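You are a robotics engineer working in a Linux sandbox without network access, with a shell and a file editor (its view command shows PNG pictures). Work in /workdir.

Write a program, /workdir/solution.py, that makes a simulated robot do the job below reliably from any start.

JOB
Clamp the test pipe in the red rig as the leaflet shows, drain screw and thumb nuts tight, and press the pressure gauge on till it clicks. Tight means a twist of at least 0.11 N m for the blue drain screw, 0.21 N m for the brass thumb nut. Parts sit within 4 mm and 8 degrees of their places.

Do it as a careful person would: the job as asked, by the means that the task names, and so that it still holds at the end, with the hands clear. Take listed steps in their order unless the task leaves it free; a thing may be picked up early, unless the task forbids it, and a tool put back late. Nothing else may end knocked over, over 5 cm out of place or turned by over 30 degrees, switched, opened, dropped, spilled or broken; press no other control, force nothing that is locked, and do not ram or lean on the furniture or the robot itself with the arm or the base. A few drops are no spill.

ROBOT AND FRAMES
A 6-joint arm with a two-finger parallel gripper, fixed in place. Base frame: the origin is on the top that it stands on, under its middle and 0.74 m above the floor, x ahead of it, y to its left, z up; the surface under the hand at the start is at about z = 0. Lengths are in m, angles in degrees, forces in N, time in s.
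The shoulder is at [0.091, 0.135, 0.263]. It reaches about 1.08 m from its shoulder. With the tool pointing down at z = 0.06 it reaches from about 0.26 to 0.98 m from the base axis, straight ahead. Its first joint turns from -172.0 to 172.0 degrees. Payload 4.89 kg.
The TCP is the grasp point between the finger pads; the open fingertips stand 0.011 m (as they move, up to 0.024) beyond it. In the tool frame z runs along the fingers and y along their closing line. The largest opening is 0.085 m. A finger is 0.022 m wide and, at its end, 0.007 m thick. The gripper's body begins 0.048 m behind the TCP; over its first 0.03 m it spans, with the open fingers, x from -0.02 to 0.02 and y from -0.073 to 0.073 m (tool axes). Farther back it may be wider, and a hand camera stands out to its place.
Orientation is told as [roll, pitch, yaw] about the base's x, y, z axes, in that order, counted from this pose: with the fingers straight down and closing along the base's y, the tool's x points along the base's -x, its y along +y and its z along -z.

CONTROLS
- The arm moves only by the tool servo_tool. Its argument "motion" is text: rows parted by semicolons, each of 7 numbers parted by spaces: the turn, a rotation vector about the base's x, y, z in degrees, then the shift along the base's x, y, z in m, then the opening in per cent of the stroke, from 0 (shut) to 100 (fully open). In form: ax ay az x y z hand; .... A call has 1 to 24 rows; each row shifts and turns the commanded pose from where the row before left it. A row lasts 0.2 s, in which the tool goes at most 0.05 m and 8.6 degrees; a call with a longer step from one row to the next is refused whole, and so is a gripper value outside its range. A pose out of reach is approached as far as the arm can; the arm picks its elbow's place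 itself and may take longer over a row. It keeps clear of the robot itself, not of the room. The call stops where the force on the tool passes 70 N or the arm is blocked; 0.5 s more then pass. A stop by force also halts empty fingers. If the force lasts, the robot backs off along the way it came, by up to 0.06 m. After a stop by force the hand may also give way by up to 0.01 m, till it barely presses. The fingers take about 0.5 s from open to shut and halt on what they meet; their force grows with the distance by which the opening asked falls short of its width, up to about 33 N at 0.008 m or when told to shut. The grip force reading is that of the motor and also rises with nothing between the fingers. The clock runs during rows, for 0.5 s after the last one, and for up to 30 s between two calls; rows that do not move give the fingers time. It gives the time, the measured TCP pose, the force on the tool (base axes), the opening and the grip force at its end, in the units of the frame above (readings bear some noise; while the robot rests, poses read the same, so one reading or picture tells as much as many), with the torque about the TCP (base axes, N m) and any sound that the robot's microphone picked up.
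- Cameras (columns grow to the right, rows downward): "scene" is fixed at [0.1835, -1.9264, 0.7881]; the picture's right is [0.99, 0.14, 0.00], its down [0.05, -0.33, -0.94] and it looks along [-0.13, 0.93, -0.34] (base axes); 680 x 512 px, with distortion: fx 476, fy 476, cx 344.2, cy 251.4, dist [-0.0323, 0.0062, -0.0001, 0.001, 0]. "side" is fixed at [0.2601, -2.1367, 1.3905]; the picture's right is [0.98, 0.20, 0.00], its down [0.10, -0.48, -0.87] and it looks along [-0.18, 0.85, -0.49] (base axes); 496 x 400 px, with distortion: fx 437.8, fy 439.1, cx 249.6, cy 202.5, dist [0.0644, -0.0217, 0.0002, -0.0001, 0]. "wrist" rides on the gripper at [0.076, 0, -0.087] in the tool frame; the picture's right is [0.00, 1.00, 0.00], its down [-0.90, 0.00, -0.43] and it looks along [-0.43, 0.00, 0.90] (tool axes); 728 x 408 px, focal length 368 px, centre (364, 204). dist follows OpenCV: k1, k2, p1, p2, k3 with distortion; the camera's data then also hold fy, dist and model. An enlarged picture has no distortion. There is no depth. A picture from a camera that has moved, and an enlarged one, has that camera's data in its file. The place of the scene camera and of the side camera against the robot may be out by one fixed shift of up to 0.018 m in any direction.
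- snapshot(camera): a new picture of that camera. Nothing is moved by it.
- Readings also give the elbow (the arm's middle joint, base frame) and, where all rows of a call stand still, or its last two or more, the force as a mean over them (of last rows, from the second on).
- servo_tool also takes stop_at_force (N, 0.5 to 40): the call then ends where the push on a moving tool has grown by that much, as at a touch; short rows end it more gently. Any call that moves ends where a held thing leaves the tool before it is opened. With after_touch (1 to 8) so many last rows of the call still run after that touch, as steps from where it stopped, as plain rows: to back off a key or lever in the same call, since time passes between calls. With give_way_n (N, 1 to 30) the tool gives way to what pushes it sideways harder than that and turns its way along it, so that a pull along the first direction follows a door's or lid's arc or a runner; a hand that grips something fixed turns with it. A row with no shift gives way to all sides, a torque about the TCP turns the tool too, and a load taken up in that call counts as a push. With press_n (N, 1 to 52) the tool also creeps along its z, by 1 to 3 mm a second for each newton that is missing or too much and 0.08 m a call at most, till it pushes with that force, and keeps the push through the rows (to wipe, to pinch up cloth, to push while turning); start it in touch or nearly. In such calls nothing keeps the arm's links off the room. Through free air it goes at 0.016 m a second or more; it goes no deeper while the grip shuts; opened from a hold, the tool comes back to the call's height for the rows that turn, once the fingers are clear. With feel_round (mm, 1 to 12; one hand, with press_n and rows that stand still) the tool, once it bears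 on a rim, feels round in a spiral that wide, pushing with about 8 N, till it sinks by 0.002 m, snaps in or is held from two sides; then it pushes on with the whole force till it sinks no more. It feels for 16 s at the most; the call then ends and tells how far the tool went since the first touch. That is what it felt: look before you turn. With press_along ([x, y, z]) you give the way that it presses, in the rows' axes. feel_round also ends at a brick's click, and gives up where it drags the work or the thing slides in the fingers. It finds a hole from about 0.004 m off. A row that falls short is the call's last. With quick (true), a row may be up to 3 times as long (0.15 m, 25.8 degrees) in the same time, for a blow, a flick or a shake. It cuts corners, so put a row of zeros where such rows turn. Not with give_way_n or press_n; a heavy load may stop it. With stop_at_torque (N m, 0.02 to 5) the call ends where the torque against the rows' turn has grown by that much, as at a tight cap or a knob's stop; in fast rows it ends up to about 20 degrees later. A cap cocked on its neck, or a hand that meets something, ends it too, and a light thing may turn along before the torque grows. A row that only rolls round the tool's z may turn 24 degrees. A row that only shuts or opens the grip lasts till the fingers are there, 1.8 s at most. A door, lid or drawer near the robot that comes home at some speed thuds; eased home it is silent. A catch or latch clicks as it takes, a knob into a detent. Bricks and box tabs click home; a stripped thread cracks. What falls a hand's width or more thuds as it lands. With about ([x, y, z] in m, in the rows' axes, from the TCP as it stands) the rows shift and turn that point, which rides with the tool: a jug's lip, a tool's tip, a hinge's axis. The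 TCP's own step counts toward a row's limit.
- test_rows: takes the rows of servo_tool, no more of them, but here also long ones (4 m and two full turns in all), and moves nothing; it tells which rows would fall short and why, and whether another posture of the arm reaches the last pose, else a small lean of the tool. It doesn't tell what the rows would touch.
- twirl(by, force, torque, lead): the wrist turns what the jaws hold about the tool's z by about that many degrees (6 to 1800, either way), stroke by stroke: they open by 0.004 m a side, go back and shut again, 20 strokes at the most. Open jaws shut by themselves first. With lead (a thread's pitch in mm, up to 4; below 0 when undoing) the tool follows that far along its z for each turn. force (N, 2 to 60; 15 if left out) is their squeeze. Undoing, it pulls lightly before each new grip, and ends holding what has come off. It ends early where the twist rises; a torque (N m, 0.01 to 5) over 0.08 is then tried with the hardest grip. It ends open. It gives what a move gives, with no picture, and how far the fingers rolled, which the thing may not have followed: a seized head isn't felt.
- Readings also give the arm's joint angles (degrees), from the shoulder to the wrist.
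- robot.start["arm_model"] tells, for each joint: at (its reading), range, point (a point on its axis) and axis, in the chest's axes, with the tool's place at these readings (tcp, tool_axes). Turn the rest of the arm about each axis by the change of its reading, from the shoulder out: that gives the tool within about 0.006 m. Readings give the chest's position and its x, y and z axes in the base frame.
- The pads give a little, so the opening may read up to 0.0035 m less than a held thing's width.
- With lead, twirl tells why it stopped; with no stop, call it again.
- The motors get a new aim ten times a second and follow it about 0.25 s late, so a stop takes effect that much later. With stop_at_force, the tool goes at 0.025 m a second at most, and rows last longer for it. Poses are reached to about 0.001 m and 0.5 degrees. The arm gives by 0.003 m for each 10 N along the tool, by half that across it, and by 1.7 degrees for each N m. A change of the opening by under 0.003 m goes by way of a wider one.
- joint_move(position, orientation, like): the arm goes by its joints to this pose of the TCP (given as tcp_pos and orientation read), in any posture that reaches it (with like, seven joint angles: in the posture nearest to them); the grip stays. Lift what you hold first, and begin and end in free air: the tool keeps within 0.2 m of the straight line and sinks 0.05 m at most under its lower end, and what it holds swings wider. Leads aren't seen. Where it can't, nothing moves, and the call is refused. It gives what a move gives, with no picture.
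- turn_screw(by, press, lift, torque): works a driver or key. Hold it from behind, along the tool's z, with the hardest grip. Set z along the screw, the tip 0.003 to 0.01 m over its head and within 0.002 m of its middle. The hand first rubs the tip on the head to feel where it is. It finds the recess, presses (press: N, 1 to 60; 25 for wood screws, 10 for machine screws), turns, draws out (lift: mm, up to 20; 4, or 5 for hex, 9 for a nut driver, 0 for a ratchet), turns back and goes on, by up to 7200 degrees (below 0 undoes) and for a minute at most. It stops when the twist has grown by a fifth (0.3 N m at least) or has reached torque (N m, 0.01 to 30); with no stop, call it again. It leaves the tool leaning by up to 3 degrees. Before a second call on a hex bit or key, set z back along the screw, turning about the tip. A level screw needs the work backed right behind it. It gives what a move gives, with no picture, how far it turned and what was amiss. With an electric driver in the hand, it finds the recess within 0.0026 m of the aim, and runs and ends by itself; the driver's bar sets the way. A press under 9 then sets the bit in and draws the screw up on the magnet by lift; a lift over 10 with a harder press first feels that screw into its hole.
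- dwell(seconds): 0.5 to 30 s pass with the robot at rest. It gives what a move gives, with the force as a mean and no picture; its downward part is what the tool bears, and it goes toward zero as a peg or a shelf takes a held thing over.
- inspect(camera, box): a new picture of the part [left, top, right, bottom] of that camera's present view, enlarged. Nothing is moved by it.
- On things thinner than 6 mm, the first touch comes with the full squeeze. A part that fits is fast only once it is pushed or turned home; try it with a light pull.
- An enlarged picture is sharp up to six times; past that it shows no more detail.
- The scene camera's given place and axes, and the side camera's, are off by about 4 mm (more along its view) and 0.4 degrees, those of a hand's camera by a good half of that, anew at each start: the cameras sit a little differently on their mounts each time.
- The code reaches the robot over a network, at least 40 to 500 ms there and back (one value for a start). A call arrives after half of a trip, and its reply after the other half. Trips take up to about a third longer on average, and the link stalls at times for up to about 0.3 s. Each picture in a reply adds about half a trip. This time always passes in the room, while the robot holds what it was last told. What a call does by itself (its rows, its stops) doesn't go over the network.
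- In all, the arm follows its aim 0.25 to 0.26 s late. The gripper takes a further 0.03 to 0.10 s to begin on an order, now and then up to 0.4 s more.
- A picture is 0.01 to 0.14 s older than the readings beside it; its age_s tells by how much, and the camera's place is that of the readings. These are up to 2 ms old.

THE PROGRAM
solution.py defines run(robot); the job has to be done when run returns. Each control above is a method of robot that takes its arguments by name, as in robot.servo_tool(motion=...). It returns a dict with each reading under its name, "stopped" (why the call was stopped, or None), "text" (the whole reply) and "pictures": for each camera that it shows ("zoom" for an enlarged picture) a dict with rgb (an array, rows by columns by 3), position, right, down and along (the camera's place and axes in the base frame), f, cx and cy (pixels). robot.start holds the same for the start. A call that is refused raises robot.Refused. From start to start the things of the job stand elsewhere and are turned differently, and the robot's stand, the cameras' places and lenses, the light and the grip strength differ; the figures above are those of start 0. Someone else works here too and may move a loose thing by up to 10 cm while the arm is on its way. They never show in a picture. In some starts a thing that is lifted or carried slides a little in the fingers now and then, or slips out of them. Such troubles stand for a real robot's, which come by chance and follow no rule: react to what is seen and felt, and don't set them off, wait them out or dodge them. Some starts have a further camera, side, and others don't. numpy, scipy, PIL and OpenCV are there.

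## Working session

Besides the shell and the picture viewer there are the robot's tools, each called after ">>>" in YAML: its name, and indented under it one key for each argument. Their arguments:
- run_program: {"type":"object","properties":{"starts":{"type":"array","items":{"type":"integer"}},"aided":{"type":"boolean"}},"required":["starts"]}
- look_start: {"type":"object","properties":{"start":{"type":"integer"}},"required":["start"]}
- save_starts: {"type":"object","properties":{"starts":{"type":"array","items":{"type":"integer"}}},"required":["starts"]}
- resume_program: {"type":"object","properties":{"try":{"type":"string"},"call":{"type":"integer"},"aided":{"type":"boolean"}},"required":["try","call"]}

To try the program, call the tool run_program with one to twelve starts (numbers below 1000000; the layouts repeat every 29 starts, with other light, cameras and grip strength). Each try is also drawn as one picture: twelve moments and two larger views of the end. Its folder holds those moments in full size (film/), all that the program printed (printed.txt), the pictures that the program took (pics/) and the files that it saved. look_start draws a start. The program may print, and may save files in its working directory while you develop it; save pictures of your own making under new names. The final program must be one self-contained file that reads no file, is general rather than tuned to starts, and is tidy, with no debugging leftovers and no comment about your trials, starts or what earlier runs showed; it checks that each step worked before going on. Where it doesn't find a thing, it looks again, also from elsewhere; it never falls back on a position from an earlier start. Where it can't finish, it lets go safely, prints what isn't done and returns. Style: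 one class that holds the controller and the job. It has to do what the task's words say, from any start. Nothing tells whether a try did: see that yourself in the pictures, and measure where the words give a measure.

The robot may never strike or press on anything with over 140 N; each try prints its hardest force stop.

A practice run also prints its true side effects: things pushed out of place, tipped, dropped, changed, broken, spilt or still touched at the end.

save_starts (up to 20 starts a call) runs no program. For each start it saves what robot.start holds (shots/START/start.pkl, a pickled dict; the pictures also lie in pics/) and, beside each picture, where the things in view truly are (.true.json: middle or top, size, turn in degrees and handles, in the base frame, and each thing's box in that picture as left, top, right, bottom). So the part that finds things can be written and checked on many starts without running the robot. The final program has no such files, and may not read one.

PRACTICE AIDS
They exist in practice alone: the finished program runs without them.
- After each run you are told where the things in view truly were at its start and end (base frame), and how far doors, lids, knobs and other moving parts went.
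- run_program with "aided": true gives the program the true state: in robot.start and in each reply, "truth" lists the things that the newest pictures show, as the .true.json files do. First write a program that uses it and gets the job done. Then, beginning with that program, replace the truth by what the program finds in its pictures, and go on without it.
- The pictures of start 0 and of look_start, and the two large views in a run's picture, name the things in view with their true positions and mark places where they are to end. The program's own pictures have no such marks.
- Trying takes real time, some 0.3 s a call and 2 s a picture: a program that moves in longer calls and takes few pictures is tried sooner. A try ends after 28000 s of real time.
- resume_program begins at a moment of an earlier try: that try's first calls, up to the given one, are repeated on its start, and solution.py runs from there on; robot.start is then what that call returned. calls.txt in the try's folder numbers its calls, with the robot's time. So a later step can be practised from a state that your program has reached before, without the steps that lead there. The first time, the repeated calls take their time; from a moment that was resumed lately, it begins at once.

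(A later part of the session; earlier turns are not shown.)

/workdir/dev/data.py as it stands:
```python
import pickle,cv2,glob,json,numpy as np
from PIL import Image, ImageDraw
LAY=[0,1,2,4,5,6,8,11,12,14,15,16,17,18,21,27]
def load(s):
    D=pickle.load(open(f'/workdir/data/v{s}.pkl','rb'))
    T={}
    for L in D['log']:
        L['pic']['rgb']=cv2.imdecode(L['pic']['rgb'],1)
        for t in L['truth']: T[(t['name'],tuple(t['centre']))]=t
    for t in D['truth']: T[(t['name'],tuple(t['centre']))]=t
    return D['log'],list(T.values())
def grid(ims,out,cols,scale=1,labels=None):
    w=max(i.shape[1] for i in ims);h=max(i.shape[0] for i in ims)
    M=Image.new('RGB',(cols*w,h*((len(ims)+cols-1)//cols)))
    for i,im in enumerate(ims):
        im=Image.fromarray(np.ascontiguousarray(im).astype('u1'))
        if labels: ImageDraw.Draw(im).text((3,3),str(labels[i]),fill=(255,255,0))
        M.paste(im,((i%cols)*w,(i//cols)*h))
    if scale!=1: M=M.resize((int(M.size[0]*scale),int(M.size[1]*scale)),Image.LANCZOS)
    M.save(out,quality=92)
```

```bash
cd /workdir; cat src/d_vision.py src/e_search.py
```

```text
# ---------------------------------------------------------------- pictures

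TABLE_GREEN = np.array([95.5, 116.0, 98.0])


def make_view(picture, tool=None, width=None, mount=np.eye(4)):
    """A picture with its camera's pose; mount corrects a hand camera's seat on the tool."""
    axes = Rotation.from_matrix(np.array([picture[k] for k in ("right", "down", "along")]).T)
    told = frame(picture["position"], axes.as_matrix())
    view = SimpleNamespace(image=cv2.GaussianBlur(picture["rgb"].astype(np.float32), (0, 0), 0.7),
                           focal=picture["f"], centre=np.array([picture["cx"], picture["cy"]]) - 0.5,
                           told=told, pose=told, tool=tool, screens=[])
    if tool is not None:
        view.screens.append((fingers(width), tool))
        remount(view, mount)
    return view


def remount(view, mount):
    view.pose = view.tool @ mount @ np.linalg.inv(view.tool) @ view.told


def project(view, points):
    local = (points - view.pose[:3, 3]) @ view.pose[:3, :3]
    return view.centre + view.focal * local[..., :2] / np.maximum(local[..., 2:], 0.005)


def rays(view, pixels):
    flat = (np.asarray(pixels, float) - view.centre) / view.focal
    return np.column_stack([flat, np.ones(len(flat))]) @ view.pose[:3, :3].T


def on_level(view, pixels, z):
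    """Where the pixels' lines of sight meet a level plane."""
    ways, eye = rays(view, pixels), view.pose[:3, 3]
    return eye + ways * (z - eye[2]) / np.minimum(ways[:, 2:], -1e-3)


def in_picture(view, pixels, margin=2):
    size = np.array(view.image.shape[1::-1])
    return ((pixels >= margin) & (pixels < size - 1 - margin)).all(axis=-1)


def lookup(layer, pixels, *more):
    u, v = np.moveaxis(np.rint(pixels).astype(int), -1, 0)
    return layer[(v.clip(0, layer.shape[0] - 1), u.clip(0, layer.shape[1] - 1), *more)]


def silhouette(view, things, grow=0):
    mask = np.zeros(view.image.shape[:2], np.uint8)
    for model, pose in things:
        for block in model.blocks:
            pixels = project(view, carry(pose, block.corners)).clip(-2e4, 2e4)
            cv2.fillConvexPoly(mask, cv2.convexHull(np.rint(pixels).astype(np.int32)), 1)
    return cv2.dilate(mask, np.ones((2 * grow + 1,) * 2, np.uint8)) > 0


def redness(image):
    r, g, b = np.moveaxis(image, 2, 0)
    return (r > 1.55 * g) & (r > 1.55 * b) & (g - b < 0.13 * r) & (r > 40)


def colours(view):
    """Masks of the colours in a picture, with the table's green as the standard of the light."""
    if not hasattr(view, "masks"):
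        r, g, b = np.moveaxis(view.image, 2, 0)
        green = (g > 1.08 * r) & (g > 1.04 * b) & (g > 35)
        light = np.median(view.image[green], axis=0) if green.mean() > 0.02 else TABLE_GREEN
        view.balanced = view.image * (TABLE_GREEN / light).astype(np.float32)
        r, g, b = np.moveaxis(view.balanced + 1, 2, 0)
        r, b = r / g, b / g
        table = (r < 0.91) & (b < 0.93) & (b > 0.65) & (r > 0.6) & (g > 24)
        plain = ~table & (np.abs(r - 1) < 0.14 + 4 / g) & (np.abs(b - 1) < 0.16 + 4 / g)
        view.masks = dict(
            table=table, blue=(b > 1.25) & (r < 0.9) & (g > 30), black=g < 24,
            orange=(r > 1.55) & (b < 0.76) & (g > 35), dark=plain & (g > 24) & (g < 90),
            brass=((r > 0.92) & (r < 1.55) & (b < 0.75) & (g > 40)) | ((g > 205) & (r < 1.3)),
            grey=plain & (g < 165), metal=plain & (g > 70) & (b > 0.925 * r))
    return view.masks


def screened(view, points, screens):
    """Which points lie behind the fingers or behind those other things."""
    behind = np.zeros(len(points), bool)
    for screen, where in [*view.screens, *screens]:
        back = np.linalg.inv(where)
        behind |= pierced(screen, carry(back, view.pose[:3, 3]), carry(back, points), inset=0.0)
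    return behind


def outlines(view, model, pose, screens=()):
    """The model's edges that the camera can see: points, their normals and which are its rim."""
    back = np.linalg.inv(pose)
    eye, edges = carry(back, view.pose[:3, 3]), model.edges
    one, other = (((eye - edges[:, :3]) * edges[:, k:k + 3]).sum(axis=1) > 0 for k in (6, 9))
    edges = edges[np.where(edges[:, 12] > 0, one ^ other, one | other)]
    edges = edges[~pierced(model, eye, edges[:, :3])]
    normals = unit(np.cross(edges[:, 3:6], edges[:, :3] - eye))
    normals *= np.where((normals * (edges[:, 6:9] + edges[:, 9:12])).sum(axis=1) < 0, -1, 1)[:, None]
    rim = ~pierced(model, eye, edges[:, :3] + 0.0005 * normals, reach=np.inf)
    mouth = (edges[:, 6:9] == edges[:, 9:12]).all(axis=1)
    points, normals = carry(pose, edges[:, :3]), normals @ pose[:3, :3].T
    seen = in_picture(view, project(view, points)) & ~screened(view, points, screens)
    share = seen[rim | mouth].mean() if (rim | mouth).any() else 0.0
    return SimpleNamespace(points=points[seen], normals=normals[seen], rim=rim[seen],
                           mouth=mouth[seen], share=share)


def edge_gaps(view, lines, reach):
    """How far, in m along the normals, the picture's edges lie from the model's; nan for none."""
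    sight = lines.points - view.pose[:3, 3]
    across = lines.normals @ view.pose[:3, :2]
    scale = view.focal / (sight @ view.pose[:3, 2] * np.linalg.norm(across, axis=1))
    across = unit(across)
    span = max(2.0, reach * np.median(scale))
    steps = np.arange(-np.ceil(span) - 2, np.ceil(span) + 2.1, 0.5)
    spots = project(view, lines.points)[:, None] + steps[:, None] * across[:, None]
    beside = 1.5 * across[:, None, ::-1] * (1, -1)
    left, middle, right = (cv2.remap(view.image, (spots + k * beside).astype(np.float32), None,
                                     cv2.INTER_CUBIC, borderMode=cv2.BORDER_REPLICATE)
                           for k in (-1, 0, 1))
    profile = (left + middle + right) / 3
    slope = np.linalg.norm(profile[:, 2:] - profile[:, :-2], axis=2)
    slant = np.linalg.norm(left - right, axis=2)[:, 2:-2] / 3
    before, here, after = slope[:, :-2], slope[:, 1:-1], slope[:, 2:]
    peak = (here >= before) & (here > after) & (here > 4) & (slant < 0.6 * here)
    best = (np.sqrt(here) * peak * np.exp(-(steps[2:-2] / span) ** 2)).argmax(axis=1)
    before, here, after, peak = (a[np.arange(len(best)), best] for a in (before, here, after, peak))
    found = steps[2:-2][best] + 0.25 * (before - after) / np.minimum(before - 2 * here + after, -1e-6)
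    return np.where(peak, found / scale, np.nan), scale


def fit(views, model, pose, slack, reaches, screens=(), mount=None):
    """Move a model until its edges lie on those of the pictures.

    slack tells how far it may shift (m) and turn (degrees) along and about the base's axes. With
    a mount, the camera's seat on the tool is fitted as well, in place.
    """
    slack = np.concatenate([slack[:3], np.radians(slack[3:]), [0.005] * 3 + [0.01] * 3])
    moved = np.zeros(12)
    for reach in reaches:
        rows, gaps, noise = [], [], []
        for view in views:
            lines = outlines(view, model, pose, screens)
            if not len(lines.points):
                continue
            off, scale = edge_gaps(view, lines, reach)
            at, n, axes = lines.points, lines.normals, view.tool[:3, :3]
            seat = np.hstack([n @ axes, np.cross(at - view.tool[:3, 3], n) @ axes])
            good = np.isfinite(off)
            rows.append(np.hstack([n, np.cross(at - pose[:3, 3], n), -seat * (mount is not None)])[good])
            gaps.append(off[good])
            noise.append(np.maximum(0.4 / scale, 0.0002)[good] * np.where(lines.rim | lines.mouth, 1, 2)[good])
        if sum(map(len, gaps)) < 8:
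            break
        rows, gaps, noise = np.vstack(rows), np.concatenate(gaps), np.concatenate(noise)
        step = np.zeros(12)
        for loose in (0.8, 0.5, 0.3, 0.2, 0.15):
            weight = 1 / (1 + ((gaps - rows @ step) / np.maximum(loose * reach, noise)) ** 2) ** 2
            weighted = rows.T * weight / (3 * noise) ** 2
            step = np.linalg.solve(weighted @ rows + np.diag(slack ** -2.0),
                                   weighted @ gaps - moved / slack ** 2)
        moved += step
        pose = frame(pose[:3, 3] + step[:3], Rotation.from_rotvec(step[3:6]).as_matrix() @ pose[:3, :3])
        if mount is not None:
            mount[:] = frame(step[6:9], Rotation.from_rotvec(step[9:]).as_matrix()) @ mount
            for view in views:
                remount(view, mount)
    return pose


def support(view, model, pose, screens=()):
    """The share of the model's rim and holes, as far as in sight, that has an edge on it."""
    lines = outlines(view, model, pose, screens)
    telling = lines.rim | lines.mouth
    if telling.sum() < 8:
        return 0.0
    off, scale = edge_gaps(view, lines, 0.001)
    return (np.abs(np.nan_to_num(off, nan=1)) < np.maximum(1 / scale, 0.0007))[telling].mean()


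def red_plates(view):
    """Rough poses of the red patches that have about the size of the rig's plate, best first."""
    red = cv2.morphologyEx(redness(view.image).astype(np.uint8), cv2.MORPH_CLOSE, np.ones((3, 3)))
    found = []
    for contour in cv2.findContours(red, cv2.RETR_EXTERNAL, cv2.CHAIN_APPROX_NONE)[0]:
        rim = on_level(view, cv2.convexHull(contour)[:, 0], PLATE)[:, :2].astype(np.float32)
        middle, sides, yaw = cv2.minAreaRect(rim)
        misfit = abs(cv2.contourArea(rim) / 0.0245 - 1)
        if misfit < 0.6 and 0.25 < np.hypot(*middle) < 1.05:
            found.append((misfit, frame((*middle, 0), turn(Z, yaw + 90 * (sides[0] < sides[1])))))
    return [pose for _, pose in sorted(found, key=lambda f: f[0])]


def find_rig(view):
    """The rig's pose in a picture from above, or None."""
    tries = [fit([view], RIG, plate @ frame(axes=turn(Z, yaw)) @ frame((0, 0.02, 0)),
                 (0.02, 0.02, 0.005, 0.3, 0.3, 10), (0.008, 0.005, 0.003, 0.002))
             for plate in red_plates(view) for yaw in (0, 180)]
    best = max(tries, key=lambda pose: support(view, RIG, pose), default=None)
    return best if best is not None and support(view, RIG, best) > 0.6 else None


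def shows_table(views, points):
    """Which points of the table some picture shows bare."""
    bare = np.zeros(points.shape[:-1], bool)
    for view in views:
        pixels = project(view, points)
        bare |= in_picture(view, pixels) & lookup(colours(view)["table"], pixels)
    return bare


def find_leaflet(views, rig):
    """The leaflet stands behind the rig, with bare table before its foot and beside its ends."""
    cell, corner = 0.004, np.array([-0.6, 0.0])
    xs, ys = np.meshgrid(corner[0] + cell * np.arange(300), corner[1] + cell * np.arange(150))
    bare = shows_table(views, carry(rig, np.dstack([xs, ys, 0 * xs])))
    marks = [(x, y, sign) for x in np.linspace(-0.2, 0.2, 11)
             for y, sign in ((-0.102, 1), (-0.091, -1), (-0.06, -1))]
    marks += [(side * x, y, sign) for side in (-1, 1) for y in (-0.09, -0.082, -0.074)
              for x, sign in ((0.219, 1), (0.204, -1))]
    marks = np.array(marks)
    places = np.mgrid[-0.24:0.24:0.005, 0.2:0.46:cell].reshape(2, -1).T
    best = (-np.inf, None)
    for yaw in range(-30, 31, 2):
        spots = places[:, None] + marks[:, :2] @ turn(Z, yaw)[:2, :2].T
        score = lookup(bare, (spots - corner) / cell) @ marks[:, 2]
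        if score.max() > best[0]:
            best = (score.max(), rig @ frame((*places[score.argmax()], 0), turn(Z, yaw)))
    return best[1]


def edge_field(view, spread):
    """For each of eight directions, how clear an edge lies near each pixel."""
    gx, gy = (cv2.Sobel(view.image, cv2.CV_32F, *d, scale=0.125) for d in ((1, 0), (0, 1)))
    xx, yy, xy = (gx * gx).sum(axis=2), (gy * gy).sum(axis=2), (gx * gy).sum(axis=2)
    way, size = 0.5 * np.arctan2(2 * xy, xx - yy), np.sqrt(xx + yy)
    clear = np.clip((size - 2) / (size + 4), 0, 1)
    near = cv2.getStructuringElement(cv2.MORPH_ELLIPSE, (2 * spread + 1,) * 2)
    return np.dstack([cv2.dilate(clear * np.cos(way - np.float32(k * np.pi / 8)) ** 8, near)
                      for k in range(8)])


def resting(model, axes):
    """The pose in which the model, turned so, touches the table."""
    return frame((0, 0, -(model.corners @ axes[2]).min()), axes)


def rest_poses(kind):
    yaws = dict(bar=range(0, 180, 5), gauge=range(0, 180, 12)).get(kind, [0])
    return [resting(PARTS[kind], turn(Z, yaw)) for yaw in yaws]


def likeness(view, kind, pose):
    """From 0 to 1, how well the picture shows that part in that pose."""
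    model, masks = PARTS[kind], colours(view)
    lines = outlines(view, model, pose)
    if lines.share < 0.5 or not lines.rim.any():
        return 0.0
    around = project(view, (lines.points + 0.003 * lines.normals)[lines.rim])
    apart = 1 - lookup(masks[model.colour], around).mean() / 2 - lookup(~masks["table"], around).mean() / 4
    colour = lookup(masks[model.colour], project(view, carry(pose, model.skin))).mean()
    return support(view, model, pose) * colour * apart * lines.share ** 0.5


def fit_lying(views, kind, pose):
    """Fit a part that rests on something. The bar may have an end propped up."""
    if kind != "bar":
        return fit(views, PARTS[kind], pose, (0.01, 0.01, 0.002, 0.1, 0.1, 10), (0.003, 0.002, 0.001))
    tries = []
    for tilt in (0, -7, 7, -14, 14):
        rest = resting(PARTS[kind], turn(Z, heading(pose)) @ turn(Y, tilt))
        top = carry(rest, 0.012 * Z)
        middle = on_level(views[-1], project(views[-1], carry(pose, [0.012 * Z])), top[2])[0]
        tries.append(fit(views, PARTS[kind], shifted(rest, middle - top), (0.01, 0.01, 0.006, 6, 6, 8),
                         (0.006, 0.004, 0.002, 0.001)))
    return max(tries, key=lambda p: sum(support(view, PARTS[kind], p) for view in views))


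def sweep(view, model, mask, field, pixels, rest):
    """Slide the model, resting so, over these pixels: its best places with their scores."""
    skin = carry(rest, model.skin)
    shifts = on_level(view, pixels, skin[:, 2].mean()) - skin.mean(axis=0)
    colour = lookup(mask, project(view, skin + shifts[:, None])).mean(axis=1)
    shifts, colour = shifts[colour > 0.6], colour[colour > 0.6]
    if not len(shifts):
        return []
    middle = shifts.mean(axis=0)
    lines = outlines(view, model, shifted(rest, middle))
    points, normals = (a[lines.rim | lines.mouth] for a in (lines.points, lines.normals))
    if len(points) < 10:
        return []
    across = normals @ view.pose[:3, :2]
    way = np.rint(np.arctan2(across[:, 1], across[:, 0]) * 8 / np.pi).astype(int) % 8
    score = colour * lookup(field, project(view, points - middle + shifts[:, None]), way).mean(axis=1)
    best = []
    while len(best) < 3 and score.max() > 0.22:
        i = score.argmax()
        best.append(SimpleNamespace(score=score[i], pose=shifted(rest, shifts[i])))
        score = score * (np.linalg.norm(shifts - shifts[i], axis=1) > 0.015)
    return best


def strongest(parts, apart=0.015, rivals=1):
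    """The parts in the order of their scores, with so many of a kind at most in one place."""
    kept = []
    for part in sorted(parts, key=lambda p: -p.score):
        if sum(k.kind == part.kind and gap(k.pose, part.pose) < apart for k in kept) < rivals:
            kept.append(part)
    return kept


def find_parts(view, kinds, hidden, poses=rest_poses):
    """The loose parts of those kinds that one picture shows outside the hidden things."""
    masks = colours(view)
    size = view.focal / view.pose[2, 3]
    field = edge_field(view, max(1, round(0.002 * size)))
    top = np.zeros(view.image.shape[:2], np.uint8)
    green = cv2.morphologyEx(masks["table"].astype(np.uint8), cv2.MORPH_OPEN, np.ones((9, 9)))
    if green.any():
        cv2.fillConvexPoly(top, cv2.convexHull(cv2.findNonZero(green)), 1)
    free = (cv2.dilate(top, np.ones((9, 9))) > 0) & ~silhouette(view, view.screens, 1)
    covered = silhouette(view, hidden)
    stride, found = max(1, round(0.0025 * size)), []
    for kind in kinds:
        model, rests, guesses = PARTS[kind], poses(kind), []
        mask = masks[model.colour] & free
        pixels = np.argwhere(mask & covered)[:, ::-1]
        level = max(carry(rest, model.skin)[:, 2].max() for rest in rests)
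        mask[tuple(pixels[screened(view, on_level(view, pixels, level), hidden)].T[::-1])] = False
        patches = cv2.morphologyEx(mask.astype(np.uint8), cv2.MORPH_OPEN, np.ones((2, 2)))
        patches = cv2.morphologyEx(patches, cv2.MORPH_CLOSE, np.ones((round(0.02 * size) | 1,) * 2))
        count, labels = cv2.connectedComponents(patches)
        for label in range(1, count):
            pixels = np.argwhere(labels[::stride, ::stride] == label)[:, ::-1] * stride
            for rest in rests if len(pixels) > 8 else ():
                guesses += sweep(view, model, mask, field, pixels, rest)
        for guess in guesses:
            guess.kind = kind
        for guess in strongest(guesses, 0.03 if kind == "bar" else 0.015, 2)[:4 if kind == "bar" else 14]:
            guess.pose = fit_lying([view], kind, guess.pose)
            guess.score = likeness(view, kind, guess.pose)
            found.append(guess)
    return strongest([part for part in found if part.score > 0.3])


def parts_in(views, kinds, hidden, poses=rest_poses):
    """The loose parts, each scored by all the pictures that ought to show it."""
    seen = [find_parts(view, kinds, hidden, poses) for view in views]
    parts = []
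    for part in sum(seen, []):
        scores = []
        for view, others in zip(views, seen):
            same = [o.score for o in others if o.kind == part.kind and gap(o.pose, part.pose) < 0.01]
            if same or outlines(view, PARTS[part.kind], part.pose, hidden).share > 0.9:
                scores.append(max(same, default=0))
        parts.append(SimpleNamespace(kind=part.kind, pose=part.pose,
                                     score=(sum(scores) + 0.1 * part.score) / (len(scores) + 0.6)))
    return strongest(parts, 0.02)




def dial_look(view, pose, side):
    """How much that flat face of the gauge looks like its pale dial rather than its mirror back."""
    spots = np.vstack([circle(radius, 0.0105 * -side, count=24) for radius in (0.006, 0.011, 0.016)])
    pixels = project(view, carry(pose @ frame((0, 0, DIAL), turn(X, 90)), spots))
    return 1 - lookup(colours(view)["table"], pixels).mean()
```

```bash
cd /workdir; sed -n 1,300p src/f_job.py
```

```text
# ---------------------------------------------------------------- the job

STILL = np.zeros(6)
PLAY = 0.014


class LeakTestJob:
    """Drives the arm through the leaflet. A step that goes amiss raises RuntimeError."""

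    def __init__(self, robot):
        self.robot = robot
        self.opening, self.mount = STROKE, np.eye(4)
        self.rig, self.held = None, None
        self.fixed, self.loose = [], []
        self.bare = np.zeros(MAP.shape[:2], bool)
        self.heights = {}
        self.read(robot.start)

    # ------------------------------------------------------------ moving

    def read(self, reply):
        self.reply, self.width = reply, reply["grip_width"]
        self.tool = frame(reply["tcp_pos"],
                          Rotation.from_euler("xyz", reply["orientation"], degrees=True).as_matrix() @ DOWN)

    def motion(self, rows):
        """Rows as text; those of six numbers keep the present opening."""
        rows = [[*r[:6], min(100, (r[6] if len(r) > 6 else self.opening) / STROKE * 100)] for r in rows]
        return ";".join(" ".join(f"{value:.6f}" for value in r) for r in rows)

    def send(self, rows, **options):
        """Run the rows and tell whether they came to their end."""
        self.read(self.robot.servo_tool(motion=self.motion(rows), **options))
        if self.held and self.width < self.held.hold.width - 0.006:
            lost, self.held = self.held, None
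            self.loose.append(SimpleNamespace(kind=lost.kind, score=1, views=[], faced=False,
                                              pose=frame((*self.tool[:2, 3], 0))))
            raise RuntimeError(f"the {lost.kind} has left the fingers")
        return not self.reply["stopped"]

    def follow(self, poses, **options):
        for first in range(0, len(poses), 24):
            path = [self.tool, *poses[first:first + 24]]
            if not self.send([row(a, b) for a, b in zip(path, path[1:])], **options):
                return False
        return True

    def move(self, *goals, stride=0.045, **options):
        legs = zip((self.tool, *goals), goals)
        return self.follow([pose for a, b in legs for pose in between(a, b, stride)], **options)

    def rise(self, height, **options):
        return self.move(shifted(self.tool, Z * height), **options)

    def set_fingers(self, opening):
        self.opening = opening
        self.send([STILL])

    def travel(self, goal):
        """Go up, across at the lowest height that has room, and down to the goal."""
        def climb(pose):
            count = 2 + int((height - pose[2, 3]) / 0.03)
            return [lifted(pose, z) for z in np.linspace(pose[2, 3], height, count)[1:]]

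        for height in np.arange(max(self.tool[2, 3], goal[2, 3]), 0.5, 0.02):
            up, down = climb(self.tool), climb(goal)[::-1] + [goal]
            if all(self.can_pass(pose) for pose in between(up[-1], down[0])):
                break
        else:
            raise RuntimeError("there is no free way for the arm")
        if not self.move(*up, up[-1], down[0], *down):
            raise RuntimeError(f"the arm was {self.reply['stopped']}")

    # ------------------------------------------------------------ room for the arm

    def chart(self, target=None):
        """Map all but the target. Where no picture has shown bare table, a holder may stand."""
        things = [(ROBOT_FOOT, np.eye(4)), *self.fixed]
        things += [(PARTS[part.kind], part.pose) for part in self.loose if part is not target]
        known = heights_of(things)
        unknown = ~self.bare & (known == 0)
        if target:
            own = heights_of([(PARTS[target.kind], target.pose)])
            unknown &= cv2.dilate(own, disc(0.002)) == 0
        unknown = cv2.morphologyEx(unknown.astype(np.uint8), cv2.MORPH_OPEN, disc(0.004))
        crowded = np.maximum(known, unknown * np.float32(CLUTTER))
        self.heights = {margin: cv2.dilate(crowded, disc(margin)) for margin in (0.002, 0.005, 0.01, 0.02)}
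        self.heights[0] = cv2.dilate(known, disc(0.002))

    def headroom(self, points, margin):
        return (points[:, 2] - lookup(self.heights[margin], cells(points))).min()

    def arm_fits(self, tool):
        arm = arm_points(tool)
        return arm is not None and self.headroom(arm, 0.02) > 0.005

    def can_pass(self, tool):
        """Whether the arm, with what it holds, clears all that is known and any loose part."""
        points = hand_points(round(max(self.width, self.opening), 3))
        if self.held:
            points = np.vstack([points, carry(np.linalg.inv(self.held.hold.pose),
                                              PARTS[self.held.kind].edges[:, :3])])
        points = carry(tool, points)
        return (self.arm_fits(tool) and points[:, 2].min() > TALLEST_LOOSE
                and self.headroom(points, 0.02) > 0.015)

    def crowding(self, tool, width):
        """The cost of gripping or letting go in that pose; infinite where it can't be done."""
        if not (self.arm_fits(tool) and self.arm_fits(shifted(tool, 0.1 * Z))):
            return np.inf
        points = carry(tool, np.vstack([hand_points(width), hand_points(min(width + PLAY, STROKE))]))
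        for margin, cost in ((0.02, 0), (0.01, 0.3), (0.005, 1), (0.002, 3)):
            if self.headroom(points, margin) > 0:
                return cost
        if self.headroom(points, 0) > 0:
            return 12 + 10 * (points[:, 2] < lookup(self.heights[0.002], cells(points))).sum() ** 0.5 / 5
        return np.inf

    def best_seat(self, seats, hold, roll=0.0):
        """Of these poses for a part held so, the roomiest, with the last joint near that roll."""
        costs = [self.crowding(seat @ hold.pose, hold.width) + abs(roll_of(seat @ hold.pose) - roll) / 100
                 for seat in seats]
        return seats[np.argmin(costs)] if min(costs) < np.inf else None

    # ------------------------------------------------------------ looking

    def look(self):
        picture = self.robot.snapshot(camera="wrist")["pictures"]["wrist"]
        return make_view(picture, self.tool, self.width, self.mount)

    def note_bare_table(self, views):
        for view in views:
            near = np.linalg.norm(MAP - view.pose[:3, 3], axis=2) < 0.65
            self.bare[near] |= shows_table([view], MAP[near])

    def look_at(self, spot, ways, distance):
        """A view of the spot along the first of these directions that the arm allows, or None."""
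        self.opening = STROKE
        self.chart()
        for way in ways:
            poses = [camera_at(spot - distance * way, way, yaw) for yaw in range(5, 360, 15)]
            poses = [pose for pose in poses if self.can_pass(pose)]
            if poses:
                self.travel(min(poses, key=lambda pose: abs(roll_of(pose))))
                view = self.look()
                self.note_bare_table([view])
                return view
        return None

    def look_over(self, spots, distance=0.42, slant=0):
        """Views of these spots on the table, from straight above or as slanted as need be."""
        views = []
        for spot in spots:
            out = unit((spot - HUB) * (1, 1, 0))
            ways = [unit(np.tan(np.radians(slant + more)) * out - Z) for more in (0, 15, -15, 30, -30, 45)]
            views.append(self.look_at(spot, ways, distance))
        return [view for view in views if view]

    def locate_rig(self):
        """A view of the rig from above, and the rig's pose in it."""
        guesses = [plate[:3, 3] for picture in self.robot.start["pictures"].values()
                   for plate in red_plates(make_view(picture))]
        guesses += [turn(Z, yaw) @ X * 0.6 for yaw in (-35, 0, 35, -70, 70, -105, 105)]
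        for _ in range(14):
            spot = guesses.pop(0) * (1, 1, 0)
            pose = camera_at(spot + 0.48 * Z, -Z, np.degrees(np.arctan2(*(HUB - spot)[1::-1])))
            if arm_points(pose) is not None and self.move(pose):
                view = self.look()
                rig = find_rig(view)
                if rig is not None:
                    return view, frame((*rig[:2, 3], 0), turn(Z, heading(rig)))
                guesses[:0] = [plate[:3, 3] for plate in red_plates(view) if gap(plate, frame(spot)) > 0.05]
            if not guesses:
                break
        raise RuntimeError("the red rig is not to be found")

    def survey(self):
        """Find the rig, learn from it how the camera sits, then find the leaflet and the parts."""
        self.rise(max(0.0, 0.37 - self.tool[2, 3]))
        view, rig = self.locate_rig()
        views = [view]
        for roll in (-135, -45, 45, 135):
            self.move(tool_at(carry(rig, (0, -0.02, 0.25)), -Z, roll))
            views.append(self.look())
        self.rig = fit(views, RIG, rig, (0.02, 0.02, 0.0001, 0.01, 0.01, 5),
                       (0.008, 0.006, 0.004, 0.003, 0.002, 0.0015, 0.001, 0.001), mount=self.mount)
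        if np.median([support(view, RIG, self.rig) for view in views]) < 0.6:
            raise RuntimeError("the rig's edges don't agree between the pictures")
        self.note_bare_table(views)
        self.fixed = [(RIG, self.rig), (LEAFLET, find_leaflet(views, self.rig))]
        views += self.look_over(carry(self.rig, [(x, y, 0) for x, y in
                                                 ((-0.28, 0.1), (-0.28, -0.1), (0.28, -0.1), (0.28, 0.1))]), 0.46)
        self.fixed[1] = (LEAFLET, find_leaflet(views, self.rig))
        self.remember(views, PARTS)

    def remember(self, views, kinds):
        """Note the parts of those kinds that the views show, and tell whether there are any."""
        found = [part for part in parts_in(views, kinds, self.fixed) if part.score > 0.3]
        for part in found:
            part.views, part.faced = [v for v in views if likeness(v, part.kind, part.pose) > 0.3], False
        self.loose = found + [old for old in self.loose
                              if not any(old.kind == new.kind and gap(old.pose, new.pose) < 0.02 for new in found)]
        return bool(found)

    def forget(self, part):
        self.loose = [other for other in self.loose if other is not part]

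    def search(self, kind, near=None):
        """Look for a part round the place where it was, then over the whole table."""
        spots = carry(self.rig, [(x, y, 0) for x in (-0.4, -0.2, 0, 0.2, 0.4) for y in (-0.2, 0.12)])
        if near is not None:
            spots = [near * (1, 1, 0), *sorted(spots, key=lambda spot: np.linalg.norm(spot - near))]
        for spot in spots:
            if self.remember(self.look_over([spot], 0.36, -12) + self.look_over([spot], 0.36, 20), [kind]):
                return
        raise RuntimeError(f"no {kind} is to be found")

    def confirm(self, part):
        """Fit the part anew in a picture from close by; tell whether it is still there."""
        view = self.look()
        self.note_bare_table([view])
        pose = fit_lying([view], part.kind, part.pose)
        if likeness(view, part.kind, pose) < 0.35 or gap(pose, part.pose) > 0.008:
            self.forget(part)
            if not self.remember([view], [part.kind]):
                self.search(part.kind, part.pose[:3, 3])
            return False
        tilt = 5 if part.kind == "bar" else 0.1
        part.views.append(view)
        pose = fit(part.views, PARTS[part.kind], pose, (0.01, 0.01, 0.005, tilt, tilt, 10), (0.003, 0.002, 0.001))
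        part.pose = fit([view], PARTS[part.kind], pose, (0.01, 0.01, 0.0002, 0.1, 0.1, 10), (0.002, 0.001))
        return True

    def face_gauge(self, part):
        """Look at the gauge's flat faces and turn its pose so that the dial is at its front."""
        looks = {}
        for side in (-1, 1):
            ways = [unit(turn(Z, swing) @ part.pose[:3, 1] * -side - Z * steep)
                    for steep in (1, 1.5) for swing in (0, -25, 25, -45, 45)]
            view = self.look_at(carry(part.pose, DIAL * Z), ways, 0.26)
            if view:
                pose = fit_lying([view], "gauge", part.pose)
                if support(view, PARTS["gauge"], pose) > 0.4:
                    looks[side] = dial_look(view, pose, side)
                    part.views.append(view)
        if looks.get(1, 0.5) > looks.get(-1, 0.5):
            part.pose = part.pose @ frame(axes=turn(Z, 180))
        part.faced = abs(looks.get(1, 0.5) - looks.get(-1, 0.5)) > 0.2

    # ------------------------------------------------------------ taking a part

    def choose_hold(self, part, seats, blocked):
        """The best way to grip the part; direct tells whether it can go to its seat held so."""
        self.chart(part)
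        options = []
        for hold in holds(part.kind):
            tool = part.pose @ hold.pose
            hold.cost = (self.crowding(tool, hold.width) + hold.lean / 6 + hold.offset * 40
                         + abs(roll_of(tool) - roll_of(self.tool)) / 400
                         + sum(6 for b in blocked if gap(b, tool) < 0.01 and angle(b[:3, 1], tool[:3, 1]) % 155 < 25))
            options += [hold] * int(hold.cost < np.inf)
        options = sorted(options, key=lambda hold: hold.cost)[:40]
        for hold in options:
            if hold.cost > options[0].cost + 6:
                break
            hold.direct = (hold.lean <= 20
                           and hold.width == GRIPS[part.kind][0][0] and (part.kind != "gauge" or part.faced)
                           and self.best_seat(seats, hold) is not None)
            if hold.direct:
                return hold
        if not options:
            raise RuntimeError(f"the hand has no room to grip the {part.kind}")
        return options[0]

    def pick_up(self, part, hold):
        """Come down round the part, grip and lift it; tell whether that worked."""
        goal = part.pose @ hold.pose
        self.opening = min(hold.width + PLAY, STROKE)
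        self.move(shifted(goal, Z * (self.tool[2, 3] - goal[2, 3])))
        if not self.move(goal, stride=0.005, stop_at_force=5) and self.tool[2, 3] > goal[2, 3] + 0.002:
            self.rise(0.09)
            return False
        self.set_fingers(0)
        if abs(self.width - hold.width) > 0.004:
            self.set_fingers(min(hold.width + PLAY, STROKE))
            self.rise(0.09)
            return False
        miss = (goal[:3, 3] - self.tool[:3, 3]) @ self.tool[:3, :3]
        hold.pose = hold.pose @ frame(-miss * (1, 0, 1))
        self.forget(part)
        self.held, part.hold = part, hold
        if not self.rise(0.012, stride=0.005, stop_at_force=15):
            self.let_go()
            return False
        return True

    def let_go(self):
        self.held = None
```

```bash
cd /workdir; sed -n 300,570p src/f_job.py; cat src/z_dev.py; cat dev/lib.py
```

```text
        self.held = None
        self.set_fingers(min(self.width + PLAY, STROKE))
        self.rise(0.07)
        self.set_fingers(STROKE)

    def measure_hold(self):
        """Fit the held part in the tool's axes: it may sit askew or have slid."""
        view, model, hold = self.look(), PARTS[self.held.kind], self.held.hold
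        view.pose, view.tool = np.linalg.inv(self.tool) @ view.pose, np.eye(4)
        view.screens = [(fingers(self.width), view.tool)]
        pose = fit([view], model, np.linalg.inv(hold.pose), (0.004, 0.0003, 0.002, 0.5, 4, 0.5),
                   (0.003, 0.002, 0.001, 0.001))
        self.held.seen = support(view, model, pose)
        if self.held.seen > 0.5:
            hold.pose = np.linalg.inv(pose)

    def set_aside(self):
        """Stand the held part on a bare patch of the table, where it can be gripped from above."""
        part = self.held
        self.chart()
        room = CELL * cv2.distanceTransform((self.heights[0.002] == 0).astype(np.uint8), cv2.DIST_L2, 3)
        spots = MAP[::10, ::10].reshape(-1, 3).astype(float)
        worth = (np.minimum(lookup(room, cells(spots)), 0.11)
                 - 0.03 * np.linalg.norm(spots - self.tool[:3, 3], axis=1)
                 - np.maximum(abs(np.linalg.norm(spots - HUB * (1, 1, 0), axis=1) - 0.58) - 0.16, 0))
        for spot in spots[np.argsort(-worth)[:20]]:
            seat = self.best_seat([frame(spot, turn(Z, yaw)) for yaw in ALL_ROUND], part.hold)
            if seat is not None:
                break
        else:
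            raise RuntimeError(f"there is no room to put the {part.kind} down")
        self.travel(shifted(seat @ part.hold.pose, Z * (TALLEST_LOOSE + 0.01)))
        self.measure_hold()
        self.move(shifted(seat @ part.hold.pose, 0.015 * Z))
        self.move(shifted(seat @ part.hold.pose, -0.004 * Z), stride=0.002, stop_at_force=3)
        part.pose, part.views, part.score = seat, [], 1
        self.loose.append(part)
        self.let_go()

    def fetch(self, kind, seats):
        """Take a part of that kind in a grip that can bring it to one of these seats."""
        blocked = []
        for _ in range(12):
            if not any(part.kind == kind for part in self.loose):
                self.search(kind)
            part = max((part for part in self.loose if part.kind == kind), key=lambda part: part.score)
            if kind == "gauge" and not part.faced:
                self.face_gauge(part)
            hold = self.choose_hold(part, seats, blocked)
            self.opening = STROKE
            goal = part.pose @ hold.pose
            self.travel(shifted(goal, Z * max(0.125 - goal[2, 3], 0.07)))
            if not self.confirm(part):
                continue
            hold = self.choose_hold(part, seats, blocked)
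            goal = part.pose @ hold.pose
            if np.linalg.norm(row(self.tool, goal)[:3]) > 25:
                self.travel(shifted(goal, Z * max(0.125 - goal[2, 3], 0.07)))
            if not self.pick_up(part, hold):
                blocked.append(goal)
            elif hold.direct:
                return
            else:
                self.set_aside()
        raise RuntimeError(f"the {kind} could not be gripped")

    # ------------------------------------------------------------ fitting a part

    def underside(self):
        """The height of the held part."""
        return (self.tool @ np.linalg.inv(self.held.hold.pose))[2, 3]

    def feed(self, step, seat):
        """Line the held part up over its seat and let it slide in as far as it goes."""
        def at(height):
            return shifted(seat @ self.held.hold.pose, Z * (height - seat[2, 3]))

        depth = step.entry - 0.003 if step.kind == "gauge" else step.stop + 0.0025
        self.travel(at(step.entry + 0.02))
        self.measure_hold()
        self.move(at(step.entry + 0.005))
        self.move(at(step.stop - 0.001), stride=0.003, stop_at_force=4 if step.kind == "washer" else 8)
        if self.underside() > depth:
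            self.send([STILL] * 12, press_n=6, give_way_n=2, press_along=[0, 0, -1])
        if self.underside() > depth:
            self.send([STILL] * 12, press_n=8, feel_round=3, press_along=[0, 0, -1])
        if self.underside() > depth:
            self.rise(step.entry + 0.02 - self.underside())
            raise RuntimeError(f"the {step.kind} doesn't slide in")

    def is_fast(self):
        """Whether the gripped part stands a light pull."""
        return not self.rise(0.006, stride=0.001, stop_at_force=5)

    def press_on(self):
        """Press the gauge down till it clicks."""
        for force in (12, 20, 30, 40):
            self.send([STILL] * 10, press_n=force, press_along=[0, 0, -1])
            if "click" in self.reply["text"]:
                break
        if not self.is_fast():
            raise RuntimeError("the gauge has not clicked on")

    def sits(self, step, seat):
        """The part's pose as a picture shows it, if that is at its seat."""
        view, model = self.look(), PARTS[step.kind]
        pose = fit([view], model, seat, (0.001, 0.001, 0.005, 1, 1, 3), (0.003, 0.002, 0.001), self.fixed)
        self.seen = support(view, model, pose, self.fixed)
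        return pose if self.seen > 0.4 and np.linalg.norm(pose[:3, 3] - seat[:3, 3]) < 0.0035 else None

    def fit_part(self, step):
        place = carry(self.rig, step.place)
        if step.kind in RESTS_ON:
            place[:2] = next(pose for model, pose in self.fixed if model is PARTS[RESTS_ON[step.kind]])[:2, 3]
        seats = [frame(place, self.rig[:3, :3] @ turn(Z, yaw)) for yaw in step.yaws]
        if not self.held:
            self.fetch(step.kind, seats)
        self.chart()
        seat = self.best_seat(seats, self.held.hold, self.turning_range(step)[0] if step.kind in TWISTS else 0)
        self.feed(step, seat)
        if step.kind in TWISTS:
            self.start_thread(step)
            self.run_down(step, FREE_TURNS * 360)
            self.let_go()
            self.fixed.append((PARTS[step.kind], shifted(seat, 0.004 * Z)))
            return
        if step.kind == "gauge":
            self.press_on()
        self.let_go()
        pose = self.sits(step, seat)
        self.fixed.append((PARTS[step.kind], seat if pose is None else pose))

    # ------------------------------------------------------------ threads

    def turning_pose(self, step, roll):
        """The tool's pose over a threaded part that is home."""
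        width, middle, depth, *_ = GRIPS[step.kind][0]
        return tool_at(carry(self.rig, step.place + Z * (middle - depth + fingertip(width))), -Z, roll)

    def turning_range(self, step):
        """The longest range of rolls in which the hand can turn a threaded part."""
        def free(roll):
            return self.crowding(self.turning_pose(step, roll), GRIPS[step.kind][0][0]) <= 1

        rolls = max((list(run) for ok, run in groupby(range(-165, 166, 5), free) if ok), key=len, default=[0])
        if rolls[-1] - rolls[0] < 60:
            raise RuntimeError(f"the hand has no room to turn the {step.kind}")
        return rolls[0], rolls[-1]

    def roll_rows(self, degrees, pace, lead=0.0):
        """Rows that turn the tool clockwise about its own axis."""
        count, way = max(1, int(np.ceil(abs(degrees) / pace))), self.tool[:3, 2]
        return [np.concatenate([way * degrees, way * lead * degrees / 360]) / count] * count

    def regrip(self, step, roll, squeeze):
        """Open, roll back and grip a threaded part anew, centred on its axis."""
        width, goal = GRIPS[step.kind][0][0], self.turning_pose(step, roll)
        self.held, self.opening = None, width + 0.012
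        if angle(self.tool[:3, 2], -Z) > 3 or np.linalg.norm(goal[:3, 3] - self.tool[:3, 3]) > 0.012:
            self.send([STILL])
            near = self.turning_pose(step, np.clip(roll_of(self.tool), *self.turning_range(step)))
            self.travel(shifted(near, 0.025 * Z))
            if not self.move(near, stride=0.005, stop_at_force=8):
                raise RuntimeError(f"the fingers don't get round the {step.kind}")
        back = roll - roll_of(self.tool)
        centring = row(self.tool @ frame(axes=turn(Z, back)), goal)
        rows = [[*r, self.opening] for r in [STILL, *self.roll_rows(back, 23), centring, STILL]]
        self.opening = width - squeeze
        self.send(rows + [STILL])
        if abs(self.width - width) > 0.004:
            raise RuntimeError(f"the {step.kind} is not between the fingers")

    def start_thread(self, step):
        """Turn the gripped part about its own axis, pressing lightly, till the thread holds it."""
        low, high = self.turning_range(step)
        axis, width = frame(carry(self.rig, step.place)), GRIPS[step.kind][0][0]
        for _ in range(4):
            poses = [axis @ frame(axes=turn(Z, -roll)) @ np.linalg.inv(axis) @ self.tool
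                     for roll in np.arange(7, min(high - roll_of(self.tool), 168), 7)]
            self.follow(list(takewhile(lambda pose: self.crowding(pose, width) <= 3, poses)),
                        press_n=4, press_along=[0, 0, -1])
            if self.is_fast():
                return
            self.rise(-0.008, stride=0.002, stop_at_force=4)
            self.regrip(step, low, 0.02)
        raise RuntimeError(f"the thread doesn't take the {step.kind}")

    def run_down(self, step, degrees):
        """Turn a part so far in a light grip; tell whether it met resistance on the way."""
        low, high = self.turning_range(step)
        count = int(np.ceil(degrees / (high - low)))
        for _ in range(count):
            self.regrip(step, low, 0.003)
            if not self.send(self.roll_rows(degrees / count, 23, PITCH), stop_at_torque=0.1):
                return True
        return False

    def twist(self, step):
        """Turn a part on in a hard grip; the torque that it then stands, or 0 if it turns freely."""
        low, high = self.turning_range(step)
        self.regrip(step, low, 0.02)
        if self.send(self.roll_rows(min(high - low - 20, 96), 4, PITCH), stop_at_torque=TWISTS[step.kind]):
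            return 0.0
        for _ in range(5):
            self.send(self.roll_rows(3, 1.5))
            torque = self.reply["wrist_torque"][2]
            self.read(self.robot.dwell(seconds=0.5))
            torque = (torque + self.reply["wrist_torque"][2]) / 2
            if torque > TWISTS[step.kind]:
                break
        return torque

    def tighten(self, steps):
        """Bring threaded parts home by turns, so that the bar stays level, and twist them tight."""
        kind = steps[0].kind
        self.fixed = [thing for thing in self.fixed if thing[0] is not PARTS[kind]]
        self.chart()
        snug = [False] * len(steps)
        for _ in range(8):
            snug = [done or self.run_down(step, 320) for step, done in zip(steps, snug)]
        for _ in range(8):
            torques = [self.twist(step) for step in steps]
            if min(torques) > TWISTS[kind]:
                break
        else:
            raise RuntimeError(f"the {kind} doesn't get tight")
        print(f"{kind}: tight at", " and ".join(f"{torque:.2f}" for torque in torques), "N m")
        self.let_go()
        for step in steps:
            seat = frame(carry(self.rig, step.place))
            self.sits(step, seat)
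            self.fixed.append((PARTS[kind], seat))

    # ------------------------------------------------------------ the whole job

    def insist(self, action, *arguments):
        for tries_left in (2, 1, 0):
            try:
                return action(*arguments)
            except RuntimeError as trouble:
                if not tries_left:
                    raise
                print(f"Trying again, as {trouble}.")

    def run(self):
        todo = [list(steps) for _, steps in groupby(STEPS, lambda step: step.kind)]
        try:
            self.survey()
            while todo:
                for step in todo[0]:
                    self.insist(self.fit_part, step)
                if todo[0][0].kind in TWISTS:
                    self.insist(self.tighten, todo[0])
                todo.pop(0)
            print("The pipe is clamped and the gauge is on.")
        except RuntimeError as trouble:
            print(f"Stopped, as {trouble}. Not done: {', '.join(steps[0].kind for steps in todo)}.")
        self.rise(max(0.0, 0.33 - self.tool[2, 3]))


def run(robot):
    LeakTestJob(robot).run()


# ================================================================ development hooks
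import pickle, time, traceback, re
np.set_printoptions(precision=4, suppress=True, linewidth=200)
LOG = open("log.txt", "w"); REC = []; T0 = time.process_time()
def dlog(*a): print(*a, file=LOG, flush=True)
def mm(v): return "(" + " ".join("%.1f" % (1e3 * x) for x in v) + ")"
NAMES = {'blue drain screw':'screw','black seal':'seal','test pipe':'pipe','orange plug':'plug','clamp bar':'bar','black washer':'washer','brass thumb nut':'nut','pressure gauge':'gauge','leaflet':'leaflet'}
def tell(x):
    if isinstance(x, np.ndarray): return mm(x[:3, 3]) + "y%.0f t%.1f" % (heading(x), min(angle(x[:3, 2], Z), angle(x[:3, 2], -Z))) if x.shape == (4, 4) else mm(x) if x.shape == (3,) else "arr"
    if isinstance(x, SimpleNamespace): return "{" + " ".join(k + "=" + tell(v) for k, v in vars(x).items() if k in ("kind", "pose", "score", "lean", "cost", "direct", "offset", "faced") and not hasattr(x, "image")) + "}"
    if isinstance(x, float): return "%.3f" % x
    if isinstance(x, (list, dict, range)): return "[%d]" % len(x)
    return str(x)
class Spy:
    def __init__(s, robot): s.r = robot; s.n = 0; s.start = robot.start; s.Refused = robot.Refused; s.truth = None; s.job = None
    def __getattr__(s, name):
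        def call(**k):
            s.n += 1
            try: d = getattr(s.r, name)(**k)
            except Exception as e: dlog("    #%d REFUSED" % s.n, name, e, k); raise
            opts = {a: b for a, b in k.items() if a != "motion"}
            if name in ("snapshot", "inspect"): s.truth = d.get("truth"); s.pic = list(d["pictures"].values())[0]
            elif name == "test_rows": dlog("    #%d test" % s.n, d["text"][:400])
            else:
                extra = [l[:260] for l in d["text"].split("\n") if l and not re.match(r"(t|tcp_pos|orientation|force|mean force|wrist_torque|grip_width|gripper_force|joint angles|elbow|chest \w+|stops so far|truth|joints allow[^:]*):", l)]
                h = s.job.held if s.job else None; u = ""
                if h: u = "u%.1f" % (1e3 * (frame(d["tcp_pos"], Rotation.from_euler("xyz", d["orientation"], degrees=True).as_matrix() @ DOWN) @ np.linalg.inv(h.hold.pose))[2, 3])
                dlog("    #%d t%.0f %s%s" % (s.n, d["t"], name[:5], k["motion"].count(";") + 1 if "motion" in k else ""), opts or "", mm(d["tcp_pos"]), u, "o", d["orientation"], "j", d["joint angles"][-1], "F", d.get("mean force", d["force"]), "T", d["wrist_torque"], "w%.1f g%.0f" % (1e3 * d["grip_width"], d["gripper_force"]), *extra)
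            return d
        return call
DEPTH = [0]
def traced(name):
    plain = getattr(LeakTestJob, name)
    def hooked(self, *a, **k):
        dlog("." * DEPTH[0] + name, *map(tell, a)); DEPTH[0] += 1
        try: out = plain(self, *a, **k)
        except Exception as e: dlog("." * DEPTH[0] + "!!", name, repr(e)); raise
        finally: DEPTH[0] -= 1
        more = ""
        if name in ("confirm", "face_gauge"): more = tell(a[0])
        if name == "measure_hold": more = "in tool %s tilt %.1f seen %.2f" % (mm(np.linalg.inv(self.held.hold.pose)[:3, 3]), np.degrees(np.arcsin(self.held.hold.pose[2, 0])), self.held.seen) + " base " + tell(self.tool @ np.linalg.inv(self.held.hold.pose))
        if name == "sits": more = "seen %.2f" % self.seen
        if name in ("survey", "remember"): more = "\n".join("      " + tell(p) for p in self.loose)
        if name == "survey": more += "\n rig " + tell(self.rig) + " leaflet " + tell(self.fixed[1][1]) + " mount " + mm(self.mount[:3, 3])
        if name in ("confirm", "measure_hold", "sits") and self.robot.truth:
            kind = self.held.kind if name == "measure_hold" else a[0].kind
            more += " TRUE " + str([(mm(np.array(t["centre"]) - [0, 0, t["size"][2] / 2]), t["yaw"], t["tilt"]) for t in self.robot.truth if NAMES.get(t["name"]) == kind])
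        if out is not None or more: dlog("." * DEPTH[0] + "=>", name, tell(out), more, "cpu%.0f" % (time.process_time() - T0))
        return out
    setattr(LeakTestJob, name, hooked)
for _n in "survey search remember confirm face_gauge choose_hold pick_up measure_hold set_aside fetch feed start_thread run_down is_fast tighten press_on sits fit_part twist let_go".split():
    if hasattr(LeakTestJob, _n): traced(_n)
_look = LeakTestJob.look
def _looked(self, *a, **k):
    view = _look(self, *a, **k); P = self.robot.pic; import sys
    REC.append(dict(tag=sys._getframe(1).f_code.co_name, pic=dict(P, rgb=cv2.imencode(".png", P["rgb"])[1]), tool=self.tool, w=self.width, truth=self.robot.truth, call=self.robot.n,
                    held=self.held and (self.held.kind, self.held.hold.pose.copy()), nfixed=len(self.fixed), loose=[(p.kind, p.pose.copy()) for p in self.loose]))
    dlog("    #%d look %d %s" % (self.robot.n, len(REC) - 1, REC[-1]["tag"])); return view
LeakTestJob.look = _looked
def run(robot):
    spy = Spy(robot); job = spy.job = LeakTestJob(spy)
    try: job.run()
    except Exception: print(traceback.format_exc())
    names = {id(m): k for k, m in dict(PARTS, rig=RIG, leaflet=LEAFLET).items()}
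    pickle.dump(dict(rec=REC, mount=job.mount, rig=job.rig, fixed=[(names.get(id(m)), p) for m, p in job.fixed], truth=robot.start.get("truth")), open("rec.pkl", "wb"))
    print("calls", spy.n, "pictures", len(REC), "t", job.reply["t"], "cpu %.0f" % (time.process_time() - T0))

_tighten = LeakTestJob.tighten
def _strip(self, steps):
    _tighten(self, steps)
    key = round(self.robot.start["tcp_pos"][0], 4)
    if (key, steps[0].kind) in ((0.4415, "screw"), (0.4684, "nut")):
        dlog("STRIP TEST"); keep = self.fixed; self.fixed = self.fixed[:-len(steps)]; self.chart()
        self.regrip(steps[0], self.turning_range(steps[0])[0], 0.02)
        for _ in range(14): self.send(self.roll_rows(8, 2))
        self.let_go(); self.fixed = keep
LeakTestJob.tighten = _strip
import sys,glob,time; sys.path.insert(0,'/workdir/dev')
from data import *
for f in sorted(glob.glob('/workdir/src/[a-f]_*.py')): exec(compile(open(f).read(),f,'exec'))
np.set_printoptions(precision=4,suppress=True,linewidth=170)
def draw(view,things,img=None,k=1):
    im=view.image.clip(0,255).astype('u1') if img is None else img
    im=cv2.resize(im,None,fx=k,fy=k,interpolation=cv2.INTER_CUBIC) if k!=1 else im.copy()
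    for m,p in things:
        L=outlines(view,m,p)
        for u,r in zip(project(view,L.points),L.rim|L.mouth):
            cv2.circle(im,tuple(np.rint((u+0.5)*k-0.5).astype(int)),0 if k==1 else 1,(255,0,255) if r else (0,255,255),-1)
    return im
def views_of(log,mount=np.eye(4)): return [make_view(L['pic'],frame(L['p'],L['R']),L['w'],mount) for L in log]
KIND={'blue drain screw':'screw','black seal':'seal','test pipe':'pipe','orange plug':'plug','clamp bar':'bar','black washer':'washer','brass thumb nut':'nut','pressure gauge':'gauge','leaflet':'leaflet'}
def true_pose(t):
    return frame((*t['centre'][:2],t['centre'][2]-t['size'][2]/2 if t['foot_top_z'][0]>0.001 or t['tilt']>1 else 0),turn(Z,t['yaw']))
def yaw_of(p): return np.degrees(np.arctan2(p[1,0],p[0,0]))
MODELS=dict(PARTS,rig=RIG,leaflet=LEAFLET)
def record(run):
    D=pickle.load(open(glob.glob(f'/workdir/runs/{run}*/rec.pkl')[0],'rb'))
    for r in D['rec']:
        r['pic']['rgb']=cv2.imdecode(r['pic']['rgb'],1); r['view']=make_view(r['pic'],r['tool'],r['w'],D['mount'])
    D['things']=[(MODELS[k],p) for k,p in D['fixed']]
    return D
def job_at(D,i):
    r=D['rec'][i]; job=LeakTestJob(SimpleNamespace(start=pickle.load(open('/workdir/shots/0/start.pkl','rb'))))
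    job.tool=r['tool']; job.rig=D['rig']; job.mount=D['mount']; job.fixed=D['things'][:max(2,r['nfixed'])]
    job.loose=[SimpleNamespace(kind=k,pose=p,faced=True,score=1,views=[]) for k,p in r['loose']]
    job.note_bare_table([q['view'] for q in D['rec'][:i+1] if q['tag'] not in('measure_hold','sits')]); return job
def mapimg(H,c,half=0.25):
    u,v=np.rint(cells(np.array(c))).astype(int); n=int(half/CELL)
    return cv2.applyColorMap((np.sqrt(H[max(0,v-n):v+n,max(0,u-n):u+n].clip(0,0.3)/0.3)*255).astype('u1'),cv2.COLORMAP_TURBO)[::-1,:,::-1]
```

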